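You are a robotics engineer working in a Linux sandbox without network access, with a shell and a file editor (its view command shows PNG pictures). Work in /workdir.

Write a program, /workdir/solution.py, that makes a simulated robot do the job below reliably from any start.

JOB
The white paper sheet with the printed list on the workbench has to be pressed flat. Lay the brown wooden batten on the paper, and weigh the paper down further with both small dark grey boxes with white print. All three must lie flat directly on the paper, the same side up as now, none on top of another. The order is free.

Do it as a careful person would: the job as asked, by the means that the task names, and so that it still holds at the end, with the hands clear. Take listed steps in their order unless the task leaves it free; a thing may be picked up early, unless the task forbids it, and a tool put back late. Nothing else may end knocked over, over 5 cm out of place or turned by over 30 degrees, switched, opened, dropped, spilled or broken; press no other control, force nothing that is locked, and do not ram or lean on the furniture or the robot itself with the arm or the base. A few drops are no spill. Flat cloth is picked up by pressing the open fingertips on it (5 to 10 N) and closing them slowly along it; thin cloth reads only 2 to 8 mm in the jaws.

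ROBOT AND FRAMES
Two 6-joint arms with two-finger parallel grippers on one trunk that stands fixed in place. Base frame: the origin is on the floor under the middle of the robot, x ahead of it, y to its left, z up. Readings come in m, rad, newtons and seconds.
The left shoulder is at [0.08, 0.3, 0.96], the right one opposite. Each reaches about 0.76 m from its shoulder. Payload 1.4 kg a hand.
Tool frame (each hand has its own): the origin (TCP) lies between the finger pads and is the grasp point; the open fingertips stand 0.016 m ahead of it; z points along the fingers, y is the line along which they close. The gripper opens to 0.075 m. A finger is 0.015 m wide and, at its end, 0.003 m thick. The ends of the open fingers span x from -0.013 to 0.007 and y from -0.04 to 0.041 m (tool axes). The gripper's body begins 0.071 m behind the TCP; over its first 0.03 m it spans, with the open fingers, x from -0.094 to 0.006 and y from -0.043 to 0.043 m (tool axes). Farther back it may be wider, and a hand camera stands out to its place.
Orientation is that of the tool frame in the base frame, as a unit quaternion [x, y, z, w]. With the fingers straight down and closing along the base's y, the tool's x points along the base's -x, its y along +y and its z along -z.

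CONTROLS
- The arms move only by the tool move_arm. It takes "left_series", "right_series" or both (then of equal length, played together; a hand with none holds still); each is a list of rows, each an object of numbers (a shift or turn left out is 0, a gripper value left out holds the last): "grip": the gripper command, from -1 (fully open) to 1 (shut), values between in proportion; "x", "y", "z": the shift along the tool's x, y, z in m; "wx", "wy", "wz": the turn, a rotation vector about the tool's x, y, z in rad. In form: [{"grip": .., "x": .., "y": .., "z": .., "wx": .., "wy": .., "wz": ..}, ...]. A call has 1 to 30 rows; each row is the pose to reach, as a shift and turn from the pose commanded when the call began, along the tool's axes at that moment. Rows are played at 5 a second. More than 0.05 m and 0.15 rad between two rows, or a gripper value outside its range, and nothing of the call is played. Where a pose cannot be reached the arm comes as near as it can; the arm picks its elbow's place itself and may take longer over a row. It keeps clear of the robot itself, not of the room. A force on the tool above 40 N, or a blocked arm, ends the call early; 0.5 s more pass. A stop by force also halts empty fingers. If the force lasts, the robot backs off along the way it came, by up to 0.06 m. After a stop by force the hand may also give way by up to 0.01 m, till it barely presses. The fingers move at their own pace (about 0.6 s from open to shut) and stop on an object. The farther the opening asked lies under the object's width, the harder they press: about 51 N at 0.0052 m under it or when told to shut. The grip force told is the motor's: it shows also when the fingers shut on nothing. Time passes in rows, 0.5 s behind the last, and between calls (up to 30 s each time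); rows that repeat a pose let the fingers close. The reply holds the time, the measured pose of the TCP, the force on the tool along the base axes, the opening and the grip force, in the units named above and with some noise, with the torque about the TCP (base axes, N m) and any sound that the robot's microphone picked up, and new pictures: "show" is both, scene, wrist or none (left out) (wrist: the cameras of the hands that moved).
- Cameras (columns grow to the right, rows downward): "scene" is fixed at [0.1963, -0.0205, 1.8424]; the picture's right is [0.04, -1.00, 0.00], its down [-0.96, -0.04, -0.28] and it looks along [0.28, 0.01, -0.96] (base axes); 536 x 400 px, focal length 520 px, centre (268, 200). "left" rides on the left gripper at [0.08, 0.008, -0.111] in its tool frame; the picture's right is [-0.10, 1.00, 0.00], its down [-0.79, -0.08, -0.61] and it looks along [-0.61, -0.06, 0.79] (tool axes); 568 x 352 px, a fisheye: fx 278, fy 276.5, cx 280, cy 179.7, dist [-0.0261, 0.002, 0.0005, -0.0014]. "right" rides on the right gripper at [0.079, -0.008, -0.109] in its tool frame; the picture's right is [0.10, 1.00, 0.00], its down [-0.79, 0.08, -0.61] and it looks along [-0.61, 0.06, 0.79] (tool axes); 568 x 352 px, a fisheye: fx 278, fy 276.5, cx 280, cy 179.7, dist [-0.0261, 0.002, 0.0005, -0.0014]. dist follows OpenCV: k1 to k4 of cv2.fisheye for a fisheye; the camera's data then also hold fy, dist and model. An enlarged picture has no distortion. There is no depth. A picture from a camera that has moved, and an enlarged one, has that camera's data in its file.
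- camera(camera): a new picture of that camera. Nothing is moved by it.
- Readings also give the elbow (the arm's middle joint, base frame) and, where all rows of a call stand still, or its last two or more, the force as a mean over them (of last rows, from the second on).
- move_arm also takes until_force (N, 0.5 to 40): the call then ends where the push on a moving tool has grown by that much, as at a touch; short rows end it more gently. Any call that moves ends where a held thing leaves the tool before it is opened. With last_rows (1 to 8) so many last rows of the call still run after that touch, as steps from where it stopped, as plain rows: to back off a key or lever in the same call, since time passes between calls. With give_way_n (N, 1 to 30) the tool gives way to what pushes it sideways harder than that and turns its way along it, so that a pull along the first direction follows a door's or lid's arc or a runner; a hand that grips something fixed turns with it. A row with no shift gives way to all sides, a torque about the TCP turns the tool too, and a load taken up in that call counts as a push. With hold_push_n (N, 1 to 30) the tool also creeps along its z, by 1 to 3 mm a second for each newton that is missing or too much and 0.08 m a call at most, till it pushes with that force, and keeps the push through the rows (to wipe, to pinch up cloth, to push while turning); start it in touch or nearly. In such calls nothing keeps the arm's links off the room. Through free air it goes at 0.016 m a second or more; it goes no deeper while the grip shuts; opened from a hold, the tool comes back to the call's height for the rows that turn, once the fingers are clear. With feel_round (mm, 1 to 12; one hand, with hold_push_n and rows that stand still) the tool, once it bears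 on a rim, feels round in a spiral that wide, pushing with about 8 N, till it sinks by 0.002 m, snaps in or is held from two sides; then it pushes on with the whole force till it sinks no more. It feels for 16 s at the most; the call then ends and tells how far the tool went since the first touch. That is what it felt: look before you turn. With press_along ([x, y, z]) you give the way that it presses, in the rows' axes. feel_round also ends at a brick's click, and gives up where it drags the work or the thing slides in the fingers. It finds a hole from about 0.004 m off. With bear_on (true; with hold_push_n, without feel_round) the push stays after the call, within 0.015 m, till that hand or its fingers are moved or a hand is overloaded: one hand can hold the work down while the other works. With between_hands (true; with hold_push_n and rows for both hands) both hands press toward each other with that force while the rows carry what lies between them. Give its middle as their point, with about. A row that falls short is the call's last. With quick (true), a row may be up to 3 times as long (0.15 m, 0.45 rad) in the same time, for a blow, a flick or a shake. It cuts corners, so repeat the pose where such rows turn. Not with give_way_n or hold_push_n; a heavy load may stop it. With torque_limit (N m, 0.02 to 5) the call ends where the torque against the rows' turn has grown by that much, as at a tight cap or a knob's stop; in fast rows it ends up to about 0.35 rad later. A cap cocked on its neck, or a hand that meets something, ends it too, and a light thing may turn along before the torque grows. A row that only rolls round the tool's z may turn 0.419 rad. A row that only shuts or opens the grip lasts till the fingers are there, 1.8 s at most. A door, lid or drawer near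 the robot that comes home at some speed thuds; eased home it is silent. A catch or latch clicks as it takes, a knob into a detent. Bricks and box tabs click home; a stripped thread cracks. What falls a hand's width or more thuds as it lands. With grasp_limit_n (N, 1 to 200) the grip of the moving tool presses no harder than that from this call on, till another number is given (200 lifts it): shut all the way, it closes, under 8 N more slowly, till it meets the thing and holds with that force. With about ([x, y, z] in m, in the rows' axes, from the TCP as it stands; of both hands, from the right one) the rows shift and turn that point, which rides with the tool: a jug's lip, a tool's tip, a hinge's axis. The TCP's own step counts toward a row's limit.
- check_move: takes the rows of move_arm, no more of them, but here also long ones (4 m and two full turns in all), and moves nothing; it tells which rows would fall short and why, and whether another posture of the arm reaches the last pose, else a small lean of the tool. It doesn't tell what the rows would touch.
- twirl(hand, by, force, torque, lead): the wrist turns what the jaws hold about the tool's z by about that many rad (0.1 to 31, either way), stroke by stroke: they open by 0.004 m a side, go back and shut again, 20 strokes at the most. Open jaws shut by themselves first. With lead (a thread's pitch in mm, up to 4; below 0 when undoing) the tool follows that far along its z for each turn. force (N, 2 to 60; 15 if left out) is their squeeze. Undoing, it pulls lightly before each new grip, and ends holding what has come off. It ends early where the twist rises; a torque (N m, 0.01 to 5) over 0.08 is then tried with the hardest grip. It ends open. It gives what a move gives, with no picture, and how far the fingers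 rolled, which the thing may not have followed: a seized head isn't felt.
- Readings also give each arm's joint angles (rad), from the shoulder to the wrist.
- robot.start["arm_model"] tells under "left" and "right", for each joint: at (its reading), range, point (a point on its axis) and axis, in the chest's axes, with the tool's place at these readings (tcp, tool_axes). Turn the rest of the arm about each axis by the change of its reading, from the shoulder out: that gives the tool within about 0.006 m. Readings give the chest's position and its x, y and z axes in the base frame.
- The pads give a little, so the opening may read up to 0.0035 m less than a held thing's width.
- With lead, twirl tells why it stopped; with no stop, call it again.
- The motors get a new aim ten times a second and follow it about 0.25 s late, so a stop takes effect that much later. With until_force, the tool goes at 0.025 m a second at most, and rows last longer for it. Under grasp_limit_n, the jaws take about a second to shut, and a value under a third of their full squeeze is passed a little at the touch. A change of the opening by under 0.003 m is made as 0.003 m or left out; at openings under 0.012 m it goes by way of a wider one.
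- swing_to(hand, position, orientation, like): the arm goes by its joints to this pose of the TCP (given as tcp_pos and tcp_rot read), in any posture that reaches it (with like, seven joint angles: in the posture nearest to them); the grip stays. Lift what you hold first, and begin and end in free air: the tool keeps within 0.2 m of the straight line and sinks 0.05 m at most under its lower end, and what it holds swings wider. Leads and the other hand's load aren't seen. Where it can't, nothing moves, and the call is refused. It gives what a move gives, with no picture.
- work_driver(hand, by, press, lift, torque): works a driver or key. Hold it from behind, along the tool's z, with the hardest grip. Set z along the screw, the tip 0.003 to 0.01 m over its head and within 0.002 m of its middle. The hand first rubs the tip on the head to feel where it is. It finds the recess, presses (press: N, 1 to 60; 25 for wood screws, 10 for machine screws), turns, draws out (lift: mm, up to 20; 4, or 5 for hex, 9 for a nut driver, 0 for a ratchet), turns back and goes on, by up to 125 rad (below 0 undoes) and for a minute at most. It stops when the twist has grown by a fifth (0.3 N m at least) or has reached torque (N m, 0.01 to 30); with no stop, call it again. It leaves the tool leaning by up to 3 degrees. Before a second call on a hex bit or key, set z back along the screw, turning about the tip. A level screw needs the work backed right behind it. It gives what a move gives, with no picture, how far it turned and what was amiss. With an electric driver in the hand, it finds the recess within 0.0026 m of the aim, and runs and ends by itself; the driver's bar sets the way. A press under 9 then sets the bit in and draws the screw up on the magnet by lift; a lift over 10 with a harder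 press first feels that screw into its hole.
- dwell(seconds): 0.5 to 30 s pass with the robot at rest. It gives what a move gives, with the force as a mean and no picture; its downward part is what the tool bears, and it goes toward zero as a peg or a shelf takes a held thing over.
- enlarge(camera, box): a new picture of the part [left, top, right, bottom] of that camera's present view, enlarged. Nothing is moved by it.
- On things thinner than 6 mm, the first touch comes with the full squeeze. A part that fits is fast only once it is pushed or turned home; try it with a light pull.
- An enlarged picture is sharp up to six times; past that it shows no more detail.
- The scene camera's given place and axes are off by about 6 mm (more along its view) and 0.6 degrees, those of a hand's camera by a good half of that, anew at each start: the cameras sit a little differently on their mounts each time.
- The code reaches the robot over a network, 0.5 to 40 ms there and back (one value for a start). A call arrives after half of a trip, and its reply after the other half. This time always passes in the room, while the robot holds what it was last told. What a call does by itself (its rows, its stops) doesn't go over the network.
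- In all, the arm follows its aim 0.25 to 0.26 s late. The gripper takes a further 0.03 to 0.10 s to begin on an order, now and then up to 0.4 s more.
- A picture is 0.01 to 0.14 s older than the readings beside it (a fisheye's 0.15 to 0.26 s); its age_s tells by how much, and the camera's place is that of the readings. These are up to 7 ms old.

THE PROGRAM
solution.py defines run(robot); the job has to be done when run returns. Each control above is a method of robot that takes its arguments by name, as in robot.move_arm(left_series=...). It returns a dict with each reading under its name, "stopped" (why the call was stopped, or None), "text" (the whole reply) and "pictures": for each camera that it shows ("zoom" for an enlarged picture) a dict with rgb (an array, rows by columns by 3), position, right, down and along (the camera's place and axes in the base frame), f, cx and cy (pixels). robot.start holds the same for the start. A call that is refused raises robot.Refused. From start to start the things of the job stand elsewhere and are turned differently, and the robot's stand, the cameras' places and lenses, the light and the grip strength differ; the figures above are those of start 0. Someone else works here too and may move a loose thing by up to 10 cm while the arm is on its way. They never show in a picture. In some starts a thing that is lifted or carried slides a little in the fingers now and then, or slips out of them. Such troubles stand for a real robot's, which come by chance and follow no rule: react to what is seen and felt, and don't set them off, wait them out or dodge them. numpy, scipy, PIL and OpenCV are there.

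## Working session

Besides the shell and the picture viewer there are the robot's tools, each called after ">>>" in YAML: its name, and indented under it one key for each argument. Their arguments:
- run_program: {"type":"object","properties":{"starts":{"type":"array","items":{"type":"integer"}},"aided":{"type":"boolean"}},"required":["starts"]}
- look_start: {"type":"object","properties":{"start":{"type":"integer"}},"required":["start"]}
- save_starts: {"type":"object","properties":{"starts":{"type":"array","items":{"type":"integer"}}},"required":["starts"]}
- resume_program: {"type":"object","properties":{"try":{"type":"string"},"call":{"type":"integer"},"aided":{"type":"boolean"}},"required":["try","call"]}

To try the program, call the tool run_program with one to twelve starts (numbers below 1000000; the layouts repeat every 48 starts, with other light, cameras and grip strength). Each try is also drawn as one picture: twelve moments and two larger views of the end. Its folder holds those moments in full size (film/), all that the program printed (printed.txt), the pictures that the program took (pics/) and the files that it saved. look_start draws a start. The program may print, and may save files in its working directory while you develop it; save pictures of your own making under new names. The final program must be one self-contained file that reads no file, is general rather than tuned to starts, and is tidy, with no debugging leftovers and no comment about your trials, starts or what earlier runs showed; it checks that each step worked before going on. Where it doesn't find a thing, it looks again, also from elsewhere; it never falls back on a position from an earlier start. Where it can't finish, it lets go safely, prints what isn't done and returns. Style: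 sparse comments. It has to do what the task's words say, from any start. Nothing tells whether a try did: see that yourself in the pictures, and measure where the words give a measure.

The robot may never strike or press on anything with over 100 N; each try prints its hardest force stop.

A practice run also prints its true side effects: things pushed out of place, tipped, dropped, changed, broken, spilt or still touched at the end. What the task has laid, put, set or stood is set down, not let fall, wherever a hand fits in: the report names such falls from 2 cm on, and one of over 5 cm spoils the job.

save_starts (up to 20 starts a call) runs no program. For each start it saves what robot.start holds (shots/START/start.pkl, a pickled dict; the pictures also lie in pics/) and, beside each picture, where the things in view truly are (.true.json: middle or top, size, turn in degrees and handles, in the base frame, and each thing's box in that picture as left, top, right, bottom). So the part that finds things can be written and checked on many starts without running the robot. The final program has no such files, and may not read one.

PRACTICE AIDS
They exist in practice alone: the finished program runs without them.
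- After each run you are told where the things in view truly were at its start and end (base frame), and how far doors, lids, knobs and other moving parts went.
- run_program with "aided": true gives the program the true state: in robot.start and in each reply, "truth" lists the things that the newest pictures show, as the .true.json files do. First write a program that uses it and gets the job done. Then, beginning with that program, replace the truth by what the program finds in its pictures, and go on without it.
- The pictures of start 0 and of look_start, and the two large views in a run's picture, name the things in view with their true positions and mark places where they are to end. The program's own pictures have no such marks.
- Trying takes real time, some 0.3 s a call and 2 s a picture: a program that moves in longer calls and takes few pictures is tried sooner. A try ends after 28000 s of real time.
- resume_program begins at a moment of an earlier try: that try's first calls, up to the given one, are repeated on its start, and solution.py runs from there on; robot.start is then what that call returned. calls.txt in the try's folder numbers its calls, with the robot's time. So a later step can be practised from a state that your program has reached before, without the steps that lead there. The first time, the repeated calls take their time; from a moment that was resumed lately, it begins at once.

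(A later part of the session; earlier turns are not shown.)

```bash
cd /workdir && cat src/e_job.py src/z_dev.py
```

```text
# ---------------------------------------------------------------- the job

WANTED = {"box": 2, "batten": 1, "paper": 1}
PRESS = 7.0
MOST_MOVES = 28


def line(start, end, count=5):
    step = step_between(start, end)
    return np.array([nudged(start, step * share) for share in np.linspace(0, 1, count + 1)[1:]])


class Job:
    def __init__(self, robot):
        self.robot = robot
        self.arms = [Arm(robot, side) for side in ("left", "right")]
        self.bench, self.paper, self.things = None, None, []
        self.held = None

    def planner(self):
        return Planner(self.arms, self.bench, self.paper, self.things)

    def enlarged(self, view, things):
        pixels = view.project(np.vstack([corners_of(thing) for thing in things]))
        low = np.maximum(pixels.min(0) - 12, 0)
        high = np.minimum(pixels.max(0) + 12, view.usable.shape[::-1])
        return View(self.robot.enlarge(camera="scene", box=[int(edge) for edge in (*low, *high)])["pictures"]["zoom"])

    def lookout(self, arm, target):
        """Takes the hand to where its camera sees the bench around the target."""
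        toward = target[:2] - arm.base[:2]
        heading, distance = np.arctan2(toward[1], toward[0]), np.linalg.norm(toward)
        spot = arm.base[:2] + toward / distance * np.clip(distance - 0.07, 0.33, 0.45)
        arm.follow(pose_of((*spot, BENCH_Z + 0.12)) @ hand_axes(heading, 0.35), 0.03)
        return arm.view()

    def views(self):
        """Pictures of the bench, from ever more places."""
        for aside in (0.0, 0.12):
            if aside:
                for arm in self.arms:
                    arm.park(aside)
            view = View(self.robot.camera(camera="scene")["pictures"]["scene"])
            self.bench = Bench(view)
            yield view
        for arm, across in itertools.product(self.arms, (0.2, -0.1)):
            view = self.lookout(arm, np.array([0.6, arm.sign * across]))
            arm.park()
            yield view

    def survey(self):
        found = []

        def missing(kind):
            return WANTED[kind] - sum(thing.kind == kind for thing in found)

        for view in self.views():
            guesses = [Thing(kind, pose) for kind in WANTED if missing(kind)
                       for pose in likely_places(view, self.bench, kind, WANTED[kind] + (kind == "box"))]
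            close = self.enlarged(view, guesses) if guesses and view.dist is None else view
            for guess in guesses:
                solid = [thing for thing in found if thing.kind != "paper"]
                if missing(guess.kind) and (guess.kind == "paper" or all(
                        distance_to(thing.kind, thing.pose, guess.pose[None, :3, 3]) > 0 for thing in solid)):
                    thing, share = fit_lying(close, guess, solid)
                    log_line("   fit", guess.kind, share) #D
                    if share > 0.3:
                        found.append(thing)
            log_survey(self, close, found) #D
            if not any(map(missing, WANTED)):
                break
        self.bench.map_clutter(found)
        self.paper = next((thing for thing in found if thing.kind == "paper"), None)
        self.things = [thing for kind in ("box", "batten") for thing in found if thing.kind == kind]

    def look(self, arm, wanted, view=None):
        """Corrects the hand's pose and the things' from the hand camera; wanted (an index, -1 the paper) must show."""
        everything = [*self.things, self.paper]
        lying_ones = [index for index in range(len(everything)) if not self.held or index != self.held[0]]
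        good, fit, seen = arm.locate(view or arm.view(), [everything[index] for index in lying_ones],
                                     self.held[1:] if self.held else ())
        if good and wanted is not None:
            slot = lying_ones.index(wanted % len(everything))
            good = fit.matched[slot] > 0.35 * fit.seen[slot] + 4
        if good:
            for index, thing in zip(lying_ones, seen):
                everything[index] = thing
            *self.things, self.paper = everything
        return good

    def approach(self, arm, index, tool):
        """Brings the open hand over a thing and makes sure that the thing is there."""
        arm.follow(backed_off(self.things[index].pose @ tool, 0.07), 0.03, OPEN)
        if not self.look(arm, index):
            raise Retry("the thing is not where it was")

    def pick(self, arm, index, hold):
        kind = self.things[index].kind
        self.approach(arm, index, hold)
        for _ in range(3):
            grasp = self.things[index].pose @ hold
            if arm.slack(grasp) < -0.001:
                raise Retry("the thing is out of reach")
            arm.follow(line(arm.pose(), backed_off(grasp, CLEAR_OF_TOP)), 0.01)
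            if not self.look(arm, index):
                raise Retry("the thing is not where it was")
            grasp = self.things[index].pose @ hold
            if abs((inverse(grasp) @ arm.pose())[1, 3]) < 0.003:
                break
        arm.follow(line(arm.pose(), grasp), 0.006)
        arm.settle(grasp)
        log_line("  at grasp", step_between(grasp, arm.pose()) * 1000) #D
        self.held = index, Thing(kind, inverse(arm.pose()) @ self.things[index].pose)
        arm.set_grip(0)
        self.held[1].pose[1, 3] = 0
        if abs(arm.opening() - 2 * HALF[kind][1]) > 0.006:
            self.held = None
            raise Retry("the fingers missed the thing")
        arm.follow(line(arm.pose(), shifted(arm.pose(), UP * LIFT)), 0.006)

    def check_hold(self, arm, wanted=None):
        """Looks how the thing sits in the fingers now; returns the hold."""
        index, held = self.held
        if arm.opening() < 2 * HALF[held.kind][1] - 0.012:
            raise Retry("the thing slipped out")
        view = arm.view()
        self.held = index, arm.find_in_hand(view, held) or held
        if not self.look(arm, wanted, view) and wanted is not None:
            raise Retry("the paper is not where it was")
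        return inverse(self.held[1].pose)

    def resting_tool(self, arm, target, planned):
        """The tool pose that has the held thing resting at the target, as level as the arm can hold it."""
        kind, pose = self.held[1]
        for share in (0, 0.33, 0.67, 1):
            tool = target @ inverse(pose)
            tool = nudged(tool, step_between(tool, target @ planned) * np.repeat((0, share), 3))
            corners = corners_of(Thing(kind, tool @ pose))
            tool = shifted(tool, np.r_[target[:2, 3] - corners[:, :2].mean(0), BENCH_Z + 0.001 - corners[:, 2].min()])
            if arm.slack(tool) > -0.002 and apply(tool, HAND_BODY)[:, 2].min() > BENCH_Z + 0.008:
                break
        return tool

    def release(self, arm):
        arm.set_grip(release_opening(self.held[1].kind))
        self.held = None
        arm.follow(line(arm.pose(), backed_off(arm.pose(), CLEAR_OF_TOP + 0.006)), 0.007, touching=True)

    def place(self, arm, target, planned, final):
        index, kind = self.held[0], self.held[1].kind
        on_sheet = inverse(self.paper.pose) @ target
        hold = self.check_hold(arm)
        start, planner = arm.pose() @ inverse(hold), self.planner()
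        for way in (hold, planned):
            path = planner.carry_path(arm, kind, way, start, self.paper.pose @ on_sheet, planner.others(index))
            if path is not None:
                break
        else:
            raise Retry("there is no way to the place")
        arm.follow(path, 0.015)
        for height in (0.012, 0.008, 0.008):
            self.check_hold(arm, -1 if final else None)
            tool = self.resting_tool(arm, self.paper.pose @ on_sheet, planned)
            miss = step_between(tool, arm.pose())
            log_line("  over place", miss[:3] * 1000, np.degrees(miss[3:])) #D
            if np.linalg.norm(miss[:2]) < 0.004 and miss[2] < 0.016:
                break
            arm.follow(line(arm.pose(), shifted(tool, UP * height), 3), 0.006)
        arm.follow(line(arm.pose(), shifted(tool, -0.003 * UP)), 0.004, touching=True)
        log_line("  down", step_between(tool, arm.pose())[:3] * 1000) #D
        self.release(arm)

    def shove(self, arm, index, tools, pressing):
        self.approach(arm, index, tools[0])
        rise = 0.015 if pressing else CLEAR_OF_TOP
        arm.follow(line(arm.pose(), backed_off(self.things[index].pose @ tools[0], rise + 0.008)), 0.01)
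        if not self.look(arm, index):
            raise Retry("the thing is not where it was")
        path = self.things[index].pose @ tools
        if arm.slack(path).min() < -0.002:
            raise Retry("the thing is out of reach")
        arm.follow(backed_off(path[0], rise), 0.008, 0)
        arm.set_grip(0)
        arm.follow(line(arm.pose(), path[0]), 0.006, touching=pressing)
        if pressing:
            way = np.diff(path[:, :3, 3], axis=0)
            way /= np.linalg.norm(way, axis=1, keepdims=True) + 1e-9
            arm.follow(line(arm.pose(), shifted(path[0], -0.003 * UP), 3), 0.001, touching=True,
                       force=np.outer((0.3, 0.7, 1), -PRESS * UP))
            arm.follow(shifted(path[1:], -0.003 * UP), 0.004, force=PRESS * (0.6 * way - UP), touching=True)
            arm.follow(line(arm.pose(), backed_off(arm.pose(), 0.03)), 0.006, touching=True)
        else:
            arm.settle(path[0])
            arm.follow(path[1:], 0.004)
            clear = shifted(path[-1], (path[-3] - path[-1])[:3, 3] / np.linalg.norm((path[-3] - path[-1])[:3, 3]) * 0.006)
            arm.follow([clear, *line(clear, backed_off(clear, rise + 0.006))], 0.007)

    def make(self, move):
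        if isinstance(move, Shove):
            self.shove(*move)
        else:
            self.pick(move.arm, move.index, move.hold)
            self.place(move.arm, move.target, move.hold, move.final)

    def withdraw(self, arm):
        """Sets down whatever the hand still holds and takes the hand off the bench."""
        if self.held and arm.opening() > 0.02:
            index, held = self.held
            origin = self.things[index].pose @ inverse(held.pose)
            high = 0.06 * UP * (np.linalg.norm((origin - arm.pose())[:2, 3]) > 0.02)
            above = shifted(origin, LIFT * UP + high)
            arm.follow([shifted(arm.pose(), high), *line(shifted(arm.pose(), high), above, 10)], 0.015)
            arm.follow(line(arm.pose(), shifted(origin, -0.003 * UP)), 0.005, touching=True)
            self.release(arm)
        self.held = None
        height = arm.pose()[2, 3] - BENCH_Z
        if height < 0.085:
            arm.follow(line(arm.pose(), backed_off(arm.pose(), 0.09 - height)), 0.012,
                       None if arm.opening() < 0.02 else OPEN)
        arm.park()

    def undone(self):
        names = [thing.kind for thing in self.things if not on_paper(thing, self.paper)] if self.paper else ["paper"]
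        for kind in ("box", "batten"):
            names += [f"{kind} (not found)"] * (WANTED[kind] - sum(thing.kind == kind for thing in self.things))
        return names

    def work(self):
        for arm in self.arms:
            arm.send(line(arm.aim, shifted(arm.aim, 0.1 * UP)), OPEN)
            arm.park()
        self.survey()
        if not self.paper:
            return
        for arm in self.arms:
            self.look(arm, None, self.lookout(arm, self.paper.pose[:3, 3]))
            arm.park()
        for _ in range(MOST_MOVES):
            if not self.paper or all(on_paper(thing, self.paper) for thing in self.things):
                return
            move = self.planner().next_move()
            if not move:
                return
            log_plan(self, move) #D
            try:
                self.make(move)
            except Retry as reason:
                print(f"Looking again: {reason}.")
                log_line("RETRY", reason) #D
            self.withdraw(move.arm)
            self.survey()


def run(robot):
    robot = log_start(robot) #D
    job = Job(robot)
    job.work()
    undone = job.undone()
    print(f"Not on the paper: {', '.join(undone)}." if undone else "The batten and both boxes lie on the paper.")
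    log_end() #D


import pickle as _pickle, time as _time
np.set_printoptions(suppress=True, linewidth=220, precision=2)
DEV = {"n": 0, "log": [], "truth": None, "t": 0}


def log_line(*a):
    print(*a, file=open("dbg.txt", "a"))


class Spy:
    def __init__(self, robot):
        self._r = robot
        self.start, self.Refused = robot.start, robot.Refused

    def __getattr__(self, name):
        def call(**k):
            r = getattr(self._r, name)(**k)
            DEV["t"] = r.get("time_s", DEV["t"]); DEV["calls"] = DEV.get("calls", 0) + 1
            if r.get("pictures"):
                DEV["log"].append((name, {a: b for a, b in r.items()}))
                DEV["truth"] = r.get("truth")
            return r
        return call


def log_start(robot):
    return Spy(robot)


def log_end():
    _pickle.dump(DEV["log"], open("log.pkl", "wb"))


def log_move(arm, pose, q):
    e = step_between(pose, arm.pose())
    log_line("     mv", DEV["calls"], DEV["t"], e[:3] * 1000, "dq", np.degrees(arm.joints() - q), "trim", np.degrees(arm.trim),
             "F", arm.reply[arm.side + "_contact_force"], arm.opening())


def _truth():
    return [(t["name"][-3:], t["centre"], t.get("yaw"), t.get("tilt")) for t in DEV["truth"] or [] if t["name"][-3:] in ("box", "ten", "ist")]


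def _save(im, tag):
    DEV["n"] += 1
    cv2.putText(im, f"{DEV['n']} {tag} t={DEV['t']}", (4, 14), 0, .45, (0, 255, 255), 1)
    cv2.imwrite(f"v{DEV['n']:03d}.jpg", im)


def _draw(im, view, kind, pose, col):
    points = outline(kind, inverse(pose)[:3, 3])[0]
    for p in view.pixels(apply(pose, points)):
        if 0 <= p[0] < im.shape[1] and 0 <= p[1] < im.shape[0] and view.usable[int(p[1]), int(p[0])]:
            cv2.circle(im, tuple(np.int32(np.rint(p * 16))), 10, col, -1, 16, 4)


def log_fit(arm, view, things, held, poses, fit, good):
    im = np.uint8(view.rgb[..., ::-1]).copy()
    for thing, pose in zip([*things, *held], poses):
        _draw(im, view, thing.kind, pose, (0, 255, 0) if good else (0, 0, 255))
    _save(im, arm.side)
    e = step_between(arm.read_pose(), arm.pose()); d = step_between(view.pose @ inverse(arm.mount), arm.pose())
    log_line(f"   look v{DEV['n']}", good, "err", e[:3] * 1000, np.degrees(e[3:]), "change", d[:3] * 1000, np.degrees(d[3:]), np.rint(fit.matched), np.rint(fit.seen))
    if DEV["truth"]: log_line("       truth", _truth())


def log_survey(job, view, found):
    im = np.uint8(view.rgb[..., ::-1]).copy()
    for thing in found:
        _draw(im, view, thing.kind, inverse(view.pose) @ thing.pose, (0, 255, 0))
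    _save(im, "survey")
    log_line(f" survey v{DEV['n']}", [(t.kind, (t.pose[:2, 3] * 1000).round().tolist(), round(float(np.degrees(yaw_of(t.pose))), 1)) for t in found])
    if DEV["truth"]: log_line("       truth", _truth())


def log_shove(path, point):
    DEV["shove"] = path[-1], point


def log_plan(job, move):
    thing = job.things[move.index]
    if isinstance(move, Shove):
        end, point = DEV["shove"]; tool = move.tools[0]; tag = f"{'DRAG' if move.pressing else 'PUSH'} at {point * 1000}"
    else:
        end, tool, tag = move.target, move.hold, ("CARRY" if move.final else "RELAY") + f" off {move.hold[:2, 3] * 1000}"
    log_line("PLAN", tag, thing.kind, move.index, move.arm.side, "tilt", round(float(np.degrees(np.arccos(-tool[2, 2])))), "from", thing.pose[:2, 3] * 1000,
             round(float(np.degrees(yaw_of(thing.pose)))), "to", end[:2, 3] * 1000, round(float(np.degrees(yaw_of(end)))), "call", DEV["calls"])
```

```bash
cd /workdir && ls runs/009_start6 | head -80 && grep -v "     mv" runs/009_start6/dbg.txt | cut -c1-250 | head -150; cat my/lib.py my/t_plan.py my/tile.py
```

```text
calls.txt
dbg.txt
film
film.png
pics
printed.txt
solution.py
v001.jpg
v002.jpg
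v003.jpg
v004.jpg
v005.jpg
v006.jpg
v007.jpg
v008.jpg
v009.jpg
v010.jpg
v011.jpg
v012.jpg
v013.jpg
v014.jpg
v015.jpg
v016.jpg
v017.jpg
v018.jpg
v019.jpg
v020.jpg
v021.jpg
v022.jpg
v023.jpg
v024.jpg
v025.jpg
v026.jpg
v027.jpg
v028.jpg
v029.jpg
v030.jpg
v031.jpg
v032.jpg
v033.jpg
v034.jpg
v035.jpg
v036.jpg
v037.jpg
v038.jpg
v039.jpg
v040.jpg
v041.jpg
v042.jpg
v043.jpg
v044.jpg
v045.jpg
v046.jpg
v047.jpg
v048.jpg
v049.jpg
   likely box 0.63323134
   likely box 0.6215925
   likely batten 0.75473195
   likely paper 0.78631276
   fit box 0.5564764475098928
   fit box 0.7974167815900234
   fit batten 0.9682797358835665
   fit paper 0.977918976163521
 survey v1 [('box', [493.0, 178.0], 79.7), ('box', [549.0, -231.0], 53.5), ('batten', [670.0, -97.0], 53.7), ('paper', [396.0, 19.0], 49.0)]
       truth [('ten', [0.676, -0.096, 0.895], -126.0, 0), ('ist', [0.402, 0.02, 0.881], None, None), ('box', [0.554, -0.231, 0.897], 54.0, 0), ('box', [0.499, 0.179, 0.897], -100.0, 0)]
   mount left [ 0.44  1.75 -3.84  0.03 -0.08 -0.6 ] [0.95]
   look v2 True err [-6.32  5.31 -4.43] [ 0.43  3.08 -0.46] change [-6.32  5.31 -4.43] [ 0.43  3.08 -0.46] [ 85.  17.  23. 165.] [ 88.  17.  23. 165.]
       truth [('ten', [0.676, -0.096, 0.895], -126.0, 0), ('ist', [0.402, 0.02, 0.881], None, None), ('box', [0.554, -0.231, 0.897], 54.0, 0), ('box', [0.499, 0.179, 0.897], -100.0, 0)]
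   mount right [ 1.51 -4.02 -2.18  0.75  0.03  0.24] [0.84]
   look v3 True err [-6.22 -1.73 -1.56] [-1.42 -0.64  4.23] change [-6.22 -1.73 -1.56] [-1.42 -0.64  4.23] [ 42.  29.  98. 177.] [ 57.  33.  98. 179.]
       truth [('ten', [0.676, -0.096, 0.895], -126.0, 0), ('ist', [0.402, 0.02, 0.881], None, None), ('box', [0.554, -0.231, 0.897], 54.0, 0), ('box', [0.499, 0.179, 0.897], -100.0, 0)]
  steps [(3.49, (1, -1, -1)), (3.49, (1, -1, 1)), (3.5, (0, -1, -1)), (3.5, (0, -1, 1)), (3.6, (1, 1, 1))]
PLAN CARRY off [0. 0.] box 1 right tilt 25 from [ 546.81 -229.47] 54 to [399.77  82.38] 49 call 14
   mount right [ 1.67 -4.09 -2.59  1.04 -0.06  0.24] [0.93]
   look v4 True err [-5.08 -2.71  2.18] [-0.08 -1.54  3.7 ] change [-4.41 -7.64  3.98] [ 1.15 -1.02 -0.44] [  5.  77.  60. 100.] [  5. 101.  60. 100.]
       truth [('ten', [0.676, -0.096, 0.895], -126.0, 0), ('ist', [0.402, 0.02, 0.881], None, None), ('box', [0.554, -0.231, 0.897], 54.0, 0), ('box', [0.499, 0.179, 0.897], -100.0, 0)]
   mount right [ 1.74 -4.12 -2.78  1.16 -0.12  0.26] [0.99]
   look v5 True err [-4.97 -3.23  2.03] [-0.12 -1.34  3.8 ] change [ 0.17 -0.56 -0.18] [-0.08  0.14  0.07] [  3.  83.  59. 101.] [  3. 106.  59. 101.]
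       truth [('ten', [0.676, -0.096, 0.895], -126.0, 0), ('ist', [0.402, 0.02, 0.881], None, None), ('box', [0.554, -0.231, 0.897], 54.0, 0), ('box', [0.499, 0.179, 0.897], -100.0, 0)]
  at grasp [-0.64 -1.52 -1.05 -1.51  2.76 -9.38]
   in hand [3.79 0.31 3.16] [ 0.18 -8.24  0.14] [51.] [68.]
   look v6 True err [-5.59 -2.25  1.54] [-0.08 -1.24  4.22] change [-0.58  1.   -0.48] [-0.04  0.03  0.4 ] [ 11.  10. 103.] [ 12.  10. 104.]
       truth [('ten', [0.676, -0.096, 0.895], -126.0, 0), ('ist', [0.402, 0.02, 0.881], None, None), ('box', [0.549, -0.232, 0.911], 54.0, 2), ('box', [0.499, 0.179, 0.897], -100.0, 0)]
   in hand [-2.99  0.01 -3.26] [-0.03  7.86 -0.04] [58.] [61.]
   look v7 True err [-7.63 -5.14 -4.  ] [-0.67 -0.07  4.52] change [ 0.46 -1.21 -5.21] [-0.54  0.43  0.15] [ 2. 52. 81.] [11. 52. 81.]
       truth [('ten', [0.676, -0.096, 0.895], -126.0, 0), ('ist', [0.402, 0.02, 0.881], None, None), ('box', [0.4, 0.074, 0.919], 49.0, 10), ('box', [0.499, 0.179, 0.897], -100.0, 0)]
  over place [-5.17 -9.4  19.7 ] [-6.88  5.86 -0.01]
   in hand [-0.06 -0.04  0.42] [-0.08 -0.07  0.01] [55.] [61.]
   look v8 True err [-7.85 -5.68 -5.24] [-1.38 -0.48  4.43] change [-0.27 -0.62 -1.05] [-0.36  0.   -0.  ] [ 3. 43. 82.] [10. 43. 83.]
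       truth [('ten', [0.676, -0.096, 0.895], -126.0, 0), ('ist', [0.402, 0.02, 0.881], None, None), ('box', [0.403, 0.082, 0.902], 49.0, 2), ('box', [0.499, 0.179, 0.897], -100.0, 0)]
  over place [-2.21 -2.22  3.3 ] [-1.14  1.05 -0.08]
  down [-0.61 -0.02 -1.56]
   likely box 0.6298176
   likely box 0.53736854
   likely batten 0.75287247
   likely paper 0.6908237
   fit box 0.5560073884793378
   fit box 0.9077198246416699
   fit batten 0.9637062021336525
   fit paper 0.9781476300677815
 survey v9 [('box', [493.0, 178.0], 79.8), ('box', [400.0, 83.0], 48.9), ('batten', [670.0, -97.0], 53.7), ('paper', [397.0, 20.0], 48.9)]
       truth [('ten', [0.676, -0.096, 0.895], -126.0, 0), ('ist', [0.402, 0.02, 0.88], None, None), ('box', [0.405, 0.084, 0.897], 49.0, 0), ('box', [0.499, 0.179, 0.897], -100.0, 0)]
  steps [(2.83, (0, -1, -1)), (2.9, (2, -1, 0)), (3.53, (1, -1, -1)), (3.53, (1, -1, 1)), (3.61, (1, 1, 1))]
PLAN CARRY off [0. 0.] box 0 left tilt 12 from [492.96 177.61] 80 to [334.57   7.71] 49 call 37
   mount left [ 0.4   1.76 -3.83 -0.14 -0.14 -0.5 ] [1.]
   look v10 True err [-4.47  1.44  1.87] [-1.67  1.86  0.35] change [0.97 1.06 4.18] [-0.13 -0.31  0.28] [53. 17.  6. 38.] [84. 24.  6. 38.]
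       truth [('ten', [0.676, -0.096, 0.895], -126.0, 0), ('ist', [0.402, 0.02, 0.88], None, None), ('box', [0.405, 0.084, 0.897], 49.0, 0), ('box', [0.499, 0.179, 0.897], -100.0, 0)]
   mount left [ 0.45  1.76 -4.07 -0.04 -0.17 -0.48] [0.99]
   look v11 False err [-4.95  1.52  2.1 ] [-1.63  1.89  0.45] change [0. 0. 0.] [-0.  0.  0.] [13. 13.  0. 29.] [96. 26.  0. 29.]
       truth [('ten', [0.676, -0.096, 0.895], -126.0, 0), ('ist', [0.402, 0.02, 0.88], None, None), ('box', [0.405, 0.084, 0.897], 49.0, 0), ('box', [0.474, 0.228, 0.897], -100.0, 0)]
RETRY the thing is not where it was
   likely box 0.63987637
   likely box 0.5362161
   likely batten 0.7535925
   likely paper 0.6866376
   fit box 0.29974819999289004
   fit box 0.9031978876571953
   fit batten 0.9656469382650478
   fit paper 0.9760884775204021
 survey v12 [('box', [400.0, 83.0], 48.8), ('batten', [670.0, -97.0], 53.7), ('paper', [397.0, 20.0], 48.9)]
       truth [('ten', [0.676, -0.096, 0.895], -126.0, 0), ('ist', [0.402, 0.02, 0.88], None, None), ('box', [0.405, 0.084, 0.897], 49.0, 0), ('box', [0.474, 0.228, 0.897], -100.0, 0)]
   likely box 0.6475483
   likely box 0.5345527
   fit box 0.5326142538240719
 survey v13 [('box', [400.0, 83.0], 48.8), ('batten', [670.0, -97.0], 53.7), ('paper', [397.0, 20.0], 48.9), ('box', [475.0, 225.0], 80.3)]
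       truth [('ten', [0.676, -0.096, 0.895], -126.0, 0), ('ist', [0.402, 0.02, 0.88], None, None), ('box', [0.405, 0.084, 0.897], 49.0, 0), ('box', [0.474, 0.228, 0.897], -100.0, 0)]
  steps [(2.7, (1, -1, -1)), (2.78, (2, -1, 0)), (3.41, (0, -1, -1)), (3.41, (0, -1, 1)), (3.5, (0, 1, 1))]
PLAN CARRY off [0. 0.] box 1 left tilt 3 from [474.58 225.  ] 80 to [334.63   7.71] 49 call 51
   look v14 True err [-1.97 -1.27  1.97] [-1.49  1.7   0.35] change [ 3.57 -2.15  1.36] [ 0.11 -0.21  0.01] [ 0. 97.  0.  0.] [ 0. 99.  0.  0.]
       truth [('ten', [0.676, -0.096, 0.895], -126.0, 0), ('ist', [0.402, 0.02, 0.88], None, None), ('box', [0.405, 0.084, 0.897], 49.0, 0), ('box', [0.474, 0.228, 0.897], -100.0, 0)]
   look v15 True err [-2.54 -2.6   1.43] [-1.39  1.78  0.22] change [-0.22 -1.33 -0.49] [ 0.11  0.09 -0.13] [  0. 104.   0.   0.] [  0. 104.   0.   0.]
       truth [('ten', [0.676, -0.096, 0.895], -126.0, 0), ('ist', [0.402, 0.02, 0.88], None, None), ('box', [0.405, 0.084, 0.897], 49.0, 0), ('box', [0.474, 0.228, 0.897], -100.0, 0)]
  at grasp [-0.16 -1.78  0.14 -4.42  1.15 -2.31]
   in hand [0.6  0.05 1.94] [ 0.12 -0.93 -0.15] [65.79] [65.79]
   look v16 False err [-2.52 -2.69  1.63] [-1.41  1.76  0.25] change [ 0. -0.  0.] [-0.  0.  0.] [0. 0. 0.] [0. 0. 0.]
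       truth [('ten', [0.676, -0.096, 0.895], -126.0, 0), ('ist', [0.402, 0.02, 0.88], None, None), ('box', [0.405, 0.084, 0.897], 49.0, 0), ('box', [0.472, 0.229, 0.918], -100.0, 1)]
   in hand [-0.44  0.06  0.51] [-0.04 -0.94 -0.08] [54.25] [65.25]
   look v17 True err [-5.02  6.57 -1.69] [0.24 3.01 0.57] change [-0.7   3.27 -3.15] [0.31 0.75 0.31] [  3.  87. 101.] [  3.  89. 101.]
       truth [('ten', [0.676, -0.096, 0.895], -126.0, 0), ('ist', [0.402, 0.02, 0.88], None, None), ('box', [0.405, 0.084, 0.897], 49.0, 0), ('box', [0.338, 0.011, 0.916], -131.0, 1)]
  over place [ 0.01  3.42 15.67] [1.46 0.61 0.4 ]
  down [ 1.03  1.21 -2.48]
   likely box 0.54124033
   likely box 0.4851884
   likely batten 0.7522063
   likely paper 0.6021533
   fit box 0.9077521895965603
   fit box 0.6213671257965191
   fit batten 0.9686396748333531
   fit paper 0.9781466535975606
 survey v18 [('box', [400.0, 83.0], 48.9), ('box', [334.0, 9.0], 48.6), ('batten', [670.0, -97.0], 53.7), ('paper', [397.0, 20.0], 48.9)]
       truth [('ten', [0.676, -0.096, 0.895], -126.0, 0), ('ist', [0.402, 0.02, 0.88], None, None), ('box', [0.405, 0.084, 0.897], 49.0, 0), ('box', [0.34, 0.009, 0.897], -131.0, 0)]
  steps [(1.88, (2, -1, 0)), (2.69, (0, -1, 1)), (3.46, (0, 1, -1)), (3.67, (1, -1, -1)), (4.27, (0, 1, 1))]
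PLAN CARRY off [-30.   0.] batten 2 right tilt 50 from [670.21 -96.99] 54 to [435.28 -13.76] 49 call 70
   look v19 True err [-5.47 -4.02  0.38] [-1.38 -2.49  3.12] change [-0.26 -1.78  4.71] [ 0.33 -0.45 -0.22] [36.  3. 93. 49.] [47. 11. 94. 49.]
       truth [('ten', [0.676, -0.096, 0.895], -126.0, 0), ('ist', [0.402, 0.02, 0.88], None, None), ('box', [0.405, 0.084, 0.897], 49.0, 0), ('box', [0.34, 0.009, 0.897], -131.0, 0)]
   look v20 True err [-5.55 -5.32  0.63] [-1.53 -2.5   3.18] change [ 0.16 -1.24  0.48] [-0.17 -0.05  0.01] [33.  0. 90. 45.] [37.  0. 92. 46.]
       truth [('ten', [0.676, -0.096, 0.895], -126.0, 0), ('ist', [0.402, 0.02, 0.88], None, None), ('box', [0.405, 0.084, 0.897], 49.0, 0), ('box', [0.34, 0.009, 0.897], -131.0, 0)]
  at grasp [-0.46 -0.3  -5.08 -0.3   0.63  2.01]
   in hand [ 0.49  0.08 -1.88] [-0.    0.66  0.08] [28.] [32.]
   look v21 True err [-5.86 -5.43 -0.29] [-1.42 -2.41  3.31] change [-0.24 -0.02 -0.67] [0.01 0.02 0.03] [22.  0. 40.] [25.  0. 40.]
       truth [('ten', [0.669, -0.098, 0.909], -126.0, 3), ('ist', [0.402, 0.02, 0.88], None, None), ('box', [0.405, 0.084, 0.897], 49.0, 0), ('box', [0.34, 0.009, 0.897], -131.0, 0)]
   in hand [-1.32  0.13 -0.12] [ 0.1  -0.8  -0.15] [24.] [32.]
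   look v22 True err [-5.06 -5.8  -2.48] [-2.25 -2.15  3.48] change [ 1.59  0.33 -1.8 ] [-0.27 -0.03  0.14] [ 7. 76. 62.] [ 7. 84. 62.]
       truth [('ten', [0.441, -0.014, 0.913], -131.0, 1), ('ist', [0.402, 0.02, 0.88], None, None), ('box', [0.405, 0.084, 0.897], 49.0, 0), ('box', [0.34, 0.009, 0.897], -131.0, 0)]
  over place [ 1.43  0.2  18.04] [-0.77  0.58  0.05]
   in hand [-0.5   0.07 -0.38] [-0.   -0.34 -0.  ] [24.] [32.]
   look v23 True err [-5.01 -5.86 -2.71] [-2.42 -2.03  3.54] change [ 0.07 -0.01 -0.21] [-0.18  0.13  0.07] [ 0. 75. 70.] [ 0. 81. 70.]
       truth [('ten', [0.437, -0.014, 0.907], -131.0, 1), ('ist', [0.402, 0.02, 0.88], None, None), ('box', [0.405, 0.084, 0.897], 49.0, 0), ('box', [0.34, 0.009, 0.897], -131.0, 0)]
  over place [-1.74  0.51 11.76] [-0.24  0.57  0.02]
  down [ 1.56  0.77 -0.44]
   likely box 0.56004333
   likely box 0.5383116
   likely batten 0.9152518
   likely paper 0.37030464
   fit box 0.8934632872335493
   fit box 0.6048172577262892
   fit batten 0.967942443046893
   fit paper 0.14214341788292326
 survey v24 [('box', [400.0, 83.0], 48.9), ('box', [335.0, 9.0], 48.3), ('batten', [435.0, -13.0], 49.2)]
       truth [('ten', [0.44, -0.012, 0.895], -131.0, 0), ('ist', [0.402, 0.02, 0.88], None, None), ('box', [0.405, 0.084, 0.897], 49.0, 0), ('box', [0.34, 0.009, 0.897], -131.0, 0)]
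   likely paper 0.38049662
   fit paper 0.05761316872427984
 survey v25 [('box', [400.0, 83.0], 48.9), ('box', [335.0, 9.0], 48.3), ('batten', [435.0, -13.0], 49.2)]
       truth [('ten', [0.44, -0.012, 0.895], -131.0, 0), ('ist', [0.402, 0.02, 0.88], None, None), ('box', [0.405, 0.084, 0.897], 49.0, 0), ('box', [0.34, 0.009, 0.897], -131.0, 0)]
   likely paper 0.23075575
   fit paper 0.3125893379784488
 survey v26 [('box', [400.0, 83.0], 48.9), ('box', [335.0, 9.0], 48.3), ('batten', [435.0, -13.0], 49.2), ('paper', [830.0, -580.0], 24.1)]
       truth [('ten', [0.44, -0.012, 0.895], -131.0, 0), ('ist', [0.402, 0.02, 0.88], None, None), ('box', [0.405, 0.084, 0.897], 49.0, 0), ('box', [0.34, 0.009, 0.897], -131.0, 0)]
  steps [(285.91, (2, 1, 0)), (286.13, (2, -1, 0)), (289.12, (0, 1, 1)), (289.12, (1, 1, 1)), (289.28, (0, 1, -1))]
  prep 2 1 0 [103.69] gain 1.925182828621601
PLAN PUSH at [-88.  19.] batten 2 right tilt 36 from [434.66 -12.51] 49 to [448.14 -20.55] 55 call 102
   look v27 True err [-9.59 -5.25 -0.31] [-2.55 -0.19  4.24] change [-3.05  1.69  2.39] [ 0.16 -0.02  0.13] [ 10.  68. 105.   5.] [ 10.  77. 108.  35.]
       truth [('ten', [0.44, -0.012, 0.895], -131.0, 0), ('ist', [0.402, 0.02, 0.88], None, None), ('box', [0.405, 0.084, 0.897], 49.0, 0), ('box', [0.34, 0.009, 0.897], -131.0, 0)]
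   look v28 True err [-10.36  -4.46  -0.36] [-2.64 -0.2   4.28] change [-0.88  0.81  0.08] [-0.07  0.    0.05] [  5.  66. 101.   5.] [  5.  72. 106.  31.]
       truth [('ten', [0.44, -0.012, 0.895], -131.0, 0), ('ist', [0.402, 0.02, 0.88], None, None), ('box', [0.405, 0.084, 0.897], 49.0, 0), ('box', [0.34, 0.009, 0.897], -131.0, 0)]
   likely box 0.5673006
   likely box 0.49394184
   likely batten 0.902761
   likely paper 0.3813851
   fit box 0.9016144796286707
   fit box 0.6139710520982109
   fit batten 0.9344512141849978
   fit paper 0.19248826291079812
 survey v29 [('box', [400.0, 83.0], 49.0), ('box', [339.0, 6.0], 48.6), ('batten', [443.0, -16.0], 61.5)]
       truth [('ten', [0.448, -0.016, 0.895], -119.0, 0), ('ist', [0.402, 0.02, 0.88], None, None), ('box', [0.405, 0.084, 0.897], 49.0, 0), ('box', [0.34, 0.009, 0.897], -131.0, 0)]
import pickle,json,sys,time,os,re
def log_line(*a):
    if VERB: print(*a)
def log_move(*a): pass
def log_fit(*a): pass
LAST={}
def log_shove(path,point): LAST['path']=path
VERB=False
exec(''.join(open('/workdir/src/'+f).read() for f in('a_geom.py','b_vision.py','c_arm.py','d_plan.py')))
import vis0
np.set_printoptions(suppress=True,linewidth=200,precision=2)
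def truth_list(tr): return [Thing(k,pose_of(c,R)) for k,c,R in vis0.truth_things(tr)]
def truth(s): return truth_list(json.load(open(f'/workdir/shots/{s}/pics/000_scene.true.json'))['things'])
class Fake:
    def __init__(s,n): s.start=pickle.load(open(f'/workdir/shots/{n}/start.pkl','rb'))
def true_bench(s,T):
    js=json.load(open(f'/workdir/shots/{s}/pics/000_scene.true.json'))['things']
    B=Bench(View(Fake(s).start['pictures']['scene'])); B.map_clutter(T)
    m=np.zeros(MAP_SHAPE,np.uint8)
    for t in js:
        if t['name']=='battery charger':
            P=pose_of(t['centre'])@about(2,np.radians(t['yaw'])); fill_hull(m,cells_of(apply(P,(np.array(t['size'])/2+.002)*np.array(list(itertools.product((-1,1),repeat=3))))))
    B.to_clutter=cv2.distanceTransform(1-m,cv2.DIST_L2,5)*CELL
    return B
import lib
from lib import *
def draw(B,paper,things,im=None,col=(255,255,255)):
    if im is None:
        im=np.dstack([B.top*60]*3).astype(np.uint8); im[B.to_clutter==0]=(120,0,120)
        cv2.polylines(im,[cv2.convexHull(np.int32(cells_of(corners_of(paper))))],True,(200,200,200))
    for t in things: cv2.polylines(im,[cv2.convexHull(np.int32(cells_of(corners_of(t))))],True,col)
    return im
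def sim(s,seed=0,noise=0.):
    rng=np.random.default_rng(seed); r=Fake(s); T=truth(s); B=true_bench(s,T); arms=[Arm(r,'left'),Arm(r,'right')]
    paper=[t for t in T if t.kind=='paper'][0]; things=[t for t in T if t.kind=='box']+[t for t in T if t.kind=='batten']
    if noise:
        for a in arms: a.error[6:8]=rng.normal(size=2)*noise
    out=[]; im=draw(B,paper,things,col=(0,0,255)); t0=time.time()
    for k in range(14):
        if all(on_paper(t,paper) for t in things): break
        P=Planner(arms,B,paper,things); P.random=rng; m=P.next_move()
        if m is None: out.append('NONE'); break
        th=things[m.index]
        if isinstance(m,Carry):
            path=P.carry_path(m.arm,th.kind,m.hold,th.pose,m.target,P.others(m.index)); hgt=(path@inverse(m.hold))[:,2,3].max()-th.pose[2,3]
            new=m.target; out.append(f"{'C' if m.final else 'RELAY'}{m.index}{m.arm.side[0]}{np.degrees(np.arccos(-m.hold[2,2])):.0f}"+('^' if hgt>.03 else '')); col=(0,255,0) if m.final else (255,255,0)
        else:
            new=LAST['path'][-1]; tl=th.pose@m.tools; out.append(f"{'DRAG' if m.pressing else 'PUSH'}{m.index}{m.arm.side[0]}{np.degrees(np.arccos(-tl[0,2,2])):.0f}"); col=(0,255,255)
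            cv2.polylines(im,[np.int32(cells_of(apply(tl,np.array([[0,0,.016]]))[:,0]))],False,(255,128,0),2)
        things[m.index]=Thing(th.kind,new); draw(B,paper,[things[m.index]],im,col)
    else: out.append('LOOP')
    print(s,' '.join(out),f'{time.time()-t0:.0f}s',flush=True)
    im=np.ascontiguousarray(im[50:300,90:410][::-1,::-1]); cv2.putText(im,str(s),(5,20),0,.7,(0,255,255),1); return im
if __name__=='__main__':
    lib.VERB=os.environ.get('V')
    ims=[sim(int(s),noise=float(os.environ.get('N',0))) for s in sys.argv[2:]]
    while len(ims)%5: ims.append(ims[0]*0)
    cv2.imwrite(sys.argv[1],np.vstack([np.hstack(ims[i:i+5]) for i in range(0,len(ims),5)]))
import sys,cv2,numpy as np
out,n=sys.argv[1],int(sys.argv[2]); ims=[cv2.imread(f) for f in sys.argv[3:]]
H=max(i.shape[0] for i in ims);W=max(i.shape[1] for i in ims)
ims=[cv2.copyMakeBorder(i,0,H-i.shape[0],0,W-i.shape[1],0) for i in ims]
while len(ims)%n: ims.append(ims[0]*0)
cv2.imwrite(out,np.vstack([np.hstack(ims[i:i+n]) for i in range(0,len(ims),n)]))
```

View /workdir/start0/pics/000_scene.png

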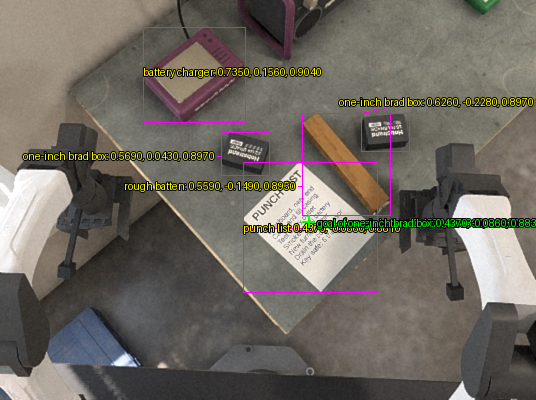

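```bash
cd /workdir && python3 my/tile.py my/t.png 2 runs/009_start6/v012.jpg runs/009_start6/v024.jpg runs/009_start6/v006.jpg runs/009_start6/v021.jpg; ls runs/009_start6/pics | head -100; cat runs/009_start6/calls.txt | head -40
```

```text
000_left.json
000_left.png
000_right.json
000_right.png
000_scene.json
000_scene.png
008_scene.json
008_scene.png
009_zoom.json
009_zoom.png
012_left.json
012_left.png
016_right.json
016_right.png
022_right.json
022_right.png
024_right.json
024_right.png
033_right.json
033_right.png
037_right.json
037_right.png
040_right.json
040_right.png
048_scene.json
048_scene.png
049_zoom.json
049_zoom.png
053_left.json
053_left.png
056_left.json
056_left.png
061_scene.json
061_scene.png
062_zoom.json
062_zoom.png
066_scene.json
066_scene.png
067_zoom.json
067_zoom.png
071_left.json
071_left.png
073_left.json
073_left.png
078_left.json
078_left.png
081_left.json
081_left.png
090_scene.json
090_scene.png
091_zoom.json
091_zoom.png
095_right.json
095_right.png
097_right.json
097_right.png
105_right.json
105_right.png
109_right.json
109_right.png
111_right.json
111_right.png
118_scene.json
118_scene.png
119_zoom.json
119_zoom.png
122_scene.json
122_scene.png
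123_zoom.json
123_zoom.png
126_left.json
126_left.png
131_right.json
131_right.png
133_right.json
133_right.png
143_scene.json
143_scene.png
144_zoom.json
144_zoom.png
147_scene.json
147_scene.png
148_zoom.json
148_zoom.png
151_left.json
151_left.png
155_left.json
155_left.png
159_right.json
159_right.png
163_right.json
163_right.png
167_left.json
167_left.png
169_left.json
169_left.png
179_scene.json
179_scene.png
180_zoom.json
180_zoom.png
1 1.6 s move_arm
2 4.1 s move_arm
3 4.8 s swing_to
4 6.4 s move_arm
5 10.3 s move_arm
6 11.1 s swing_to
7 11.1 s camera
8 13.2 s enlarge
9 17.4 s move_arm
10 18.1 s move_arm
11 22.8 s move_arm
12 27.4 s move_arm
13 28.1 s move_arm
14 33.3 s move_arm
15 41.3 s move_arm
16 42.0 s move_arm
17 44.6 s move_arm
18 45.4 s move_arm
19 48.3 s move_arm
20 49.2 s move_arm
21 50.2 s move_arm
22 51.1 s move_arm
23 53.5 s move_arm
24 55.2 s move_arm
25 55.9 s move_arm
26 63.1 s move_arm
27 65.1 s move_arm
28 65.8 s move_arm
29 69.1 s move_arm
30 69.9 s move_arm
31 71.6 s move_arm
32 73.4 s move_arm
33 75.5 s move_arm
34 76.5 s move_arm
35 82.2 s move_arm
36 82.2 s camera
37 84.1 s enlarge
38 93.2 s move_arm
39 95.5 s move_arm
40 96.3 s move_arm
```

View /workdir/my/t.png

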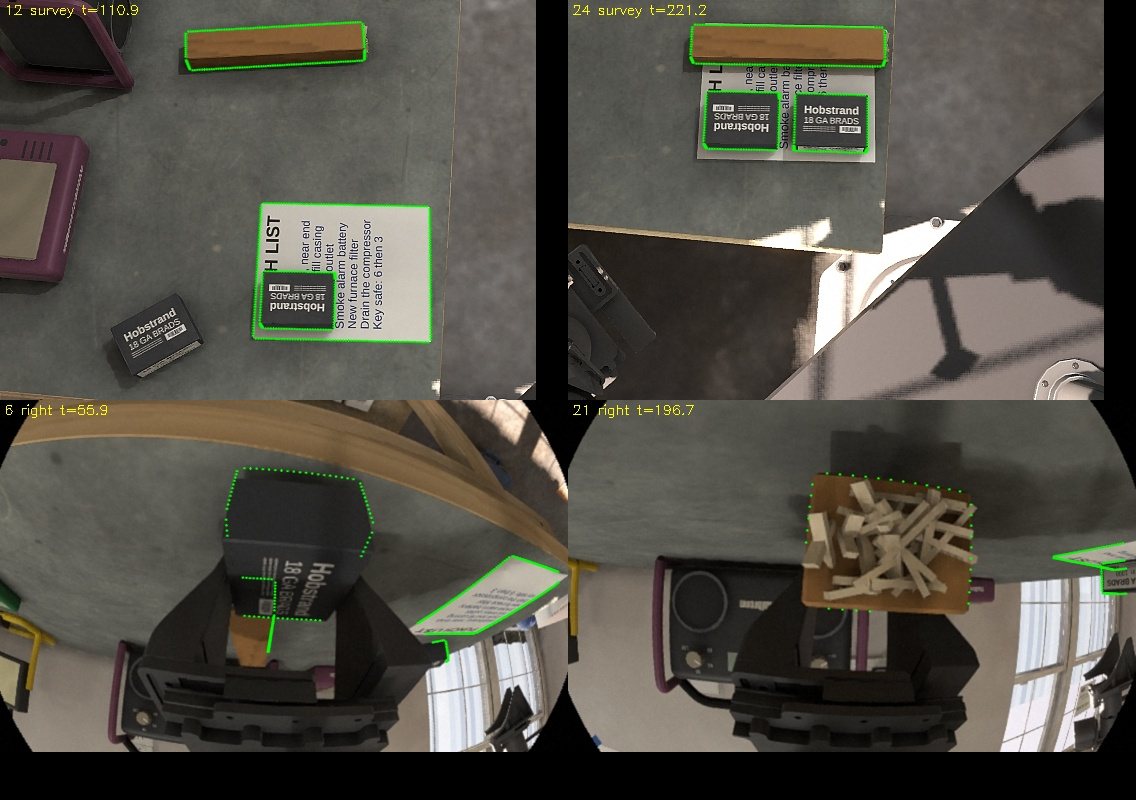

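```bash
cd /workdir && python3 - <<'E'
import cv2,numpy as np
a=cv2.imread('runs/009_start6/pics/062_zoom.png')[270:400,90:230]
b=cv2.imread('runs/009_start6/pics/053_left.png'); c=cv2.imread('runs/009_start6/pics/012_left.png'); d=cv2.imread('runs/009_start6/pics/056_left.png')
a=cv2.resize(a,None,fx=2.7,fy=2.7,interpolation=cv2.INTER_CUBIC)
cv2.imwrite('my/m0.png',a);cv2.imwrite('my/m1.png',b);cv2.imwrite('my/m2.png',c);cv2.imwrite('my/m3.png',d)
E
python3 my/tile.py my/t.png 2 my/m0.png my/m1.png my/m2.png my/m3.png
```

```text
(no output)
```

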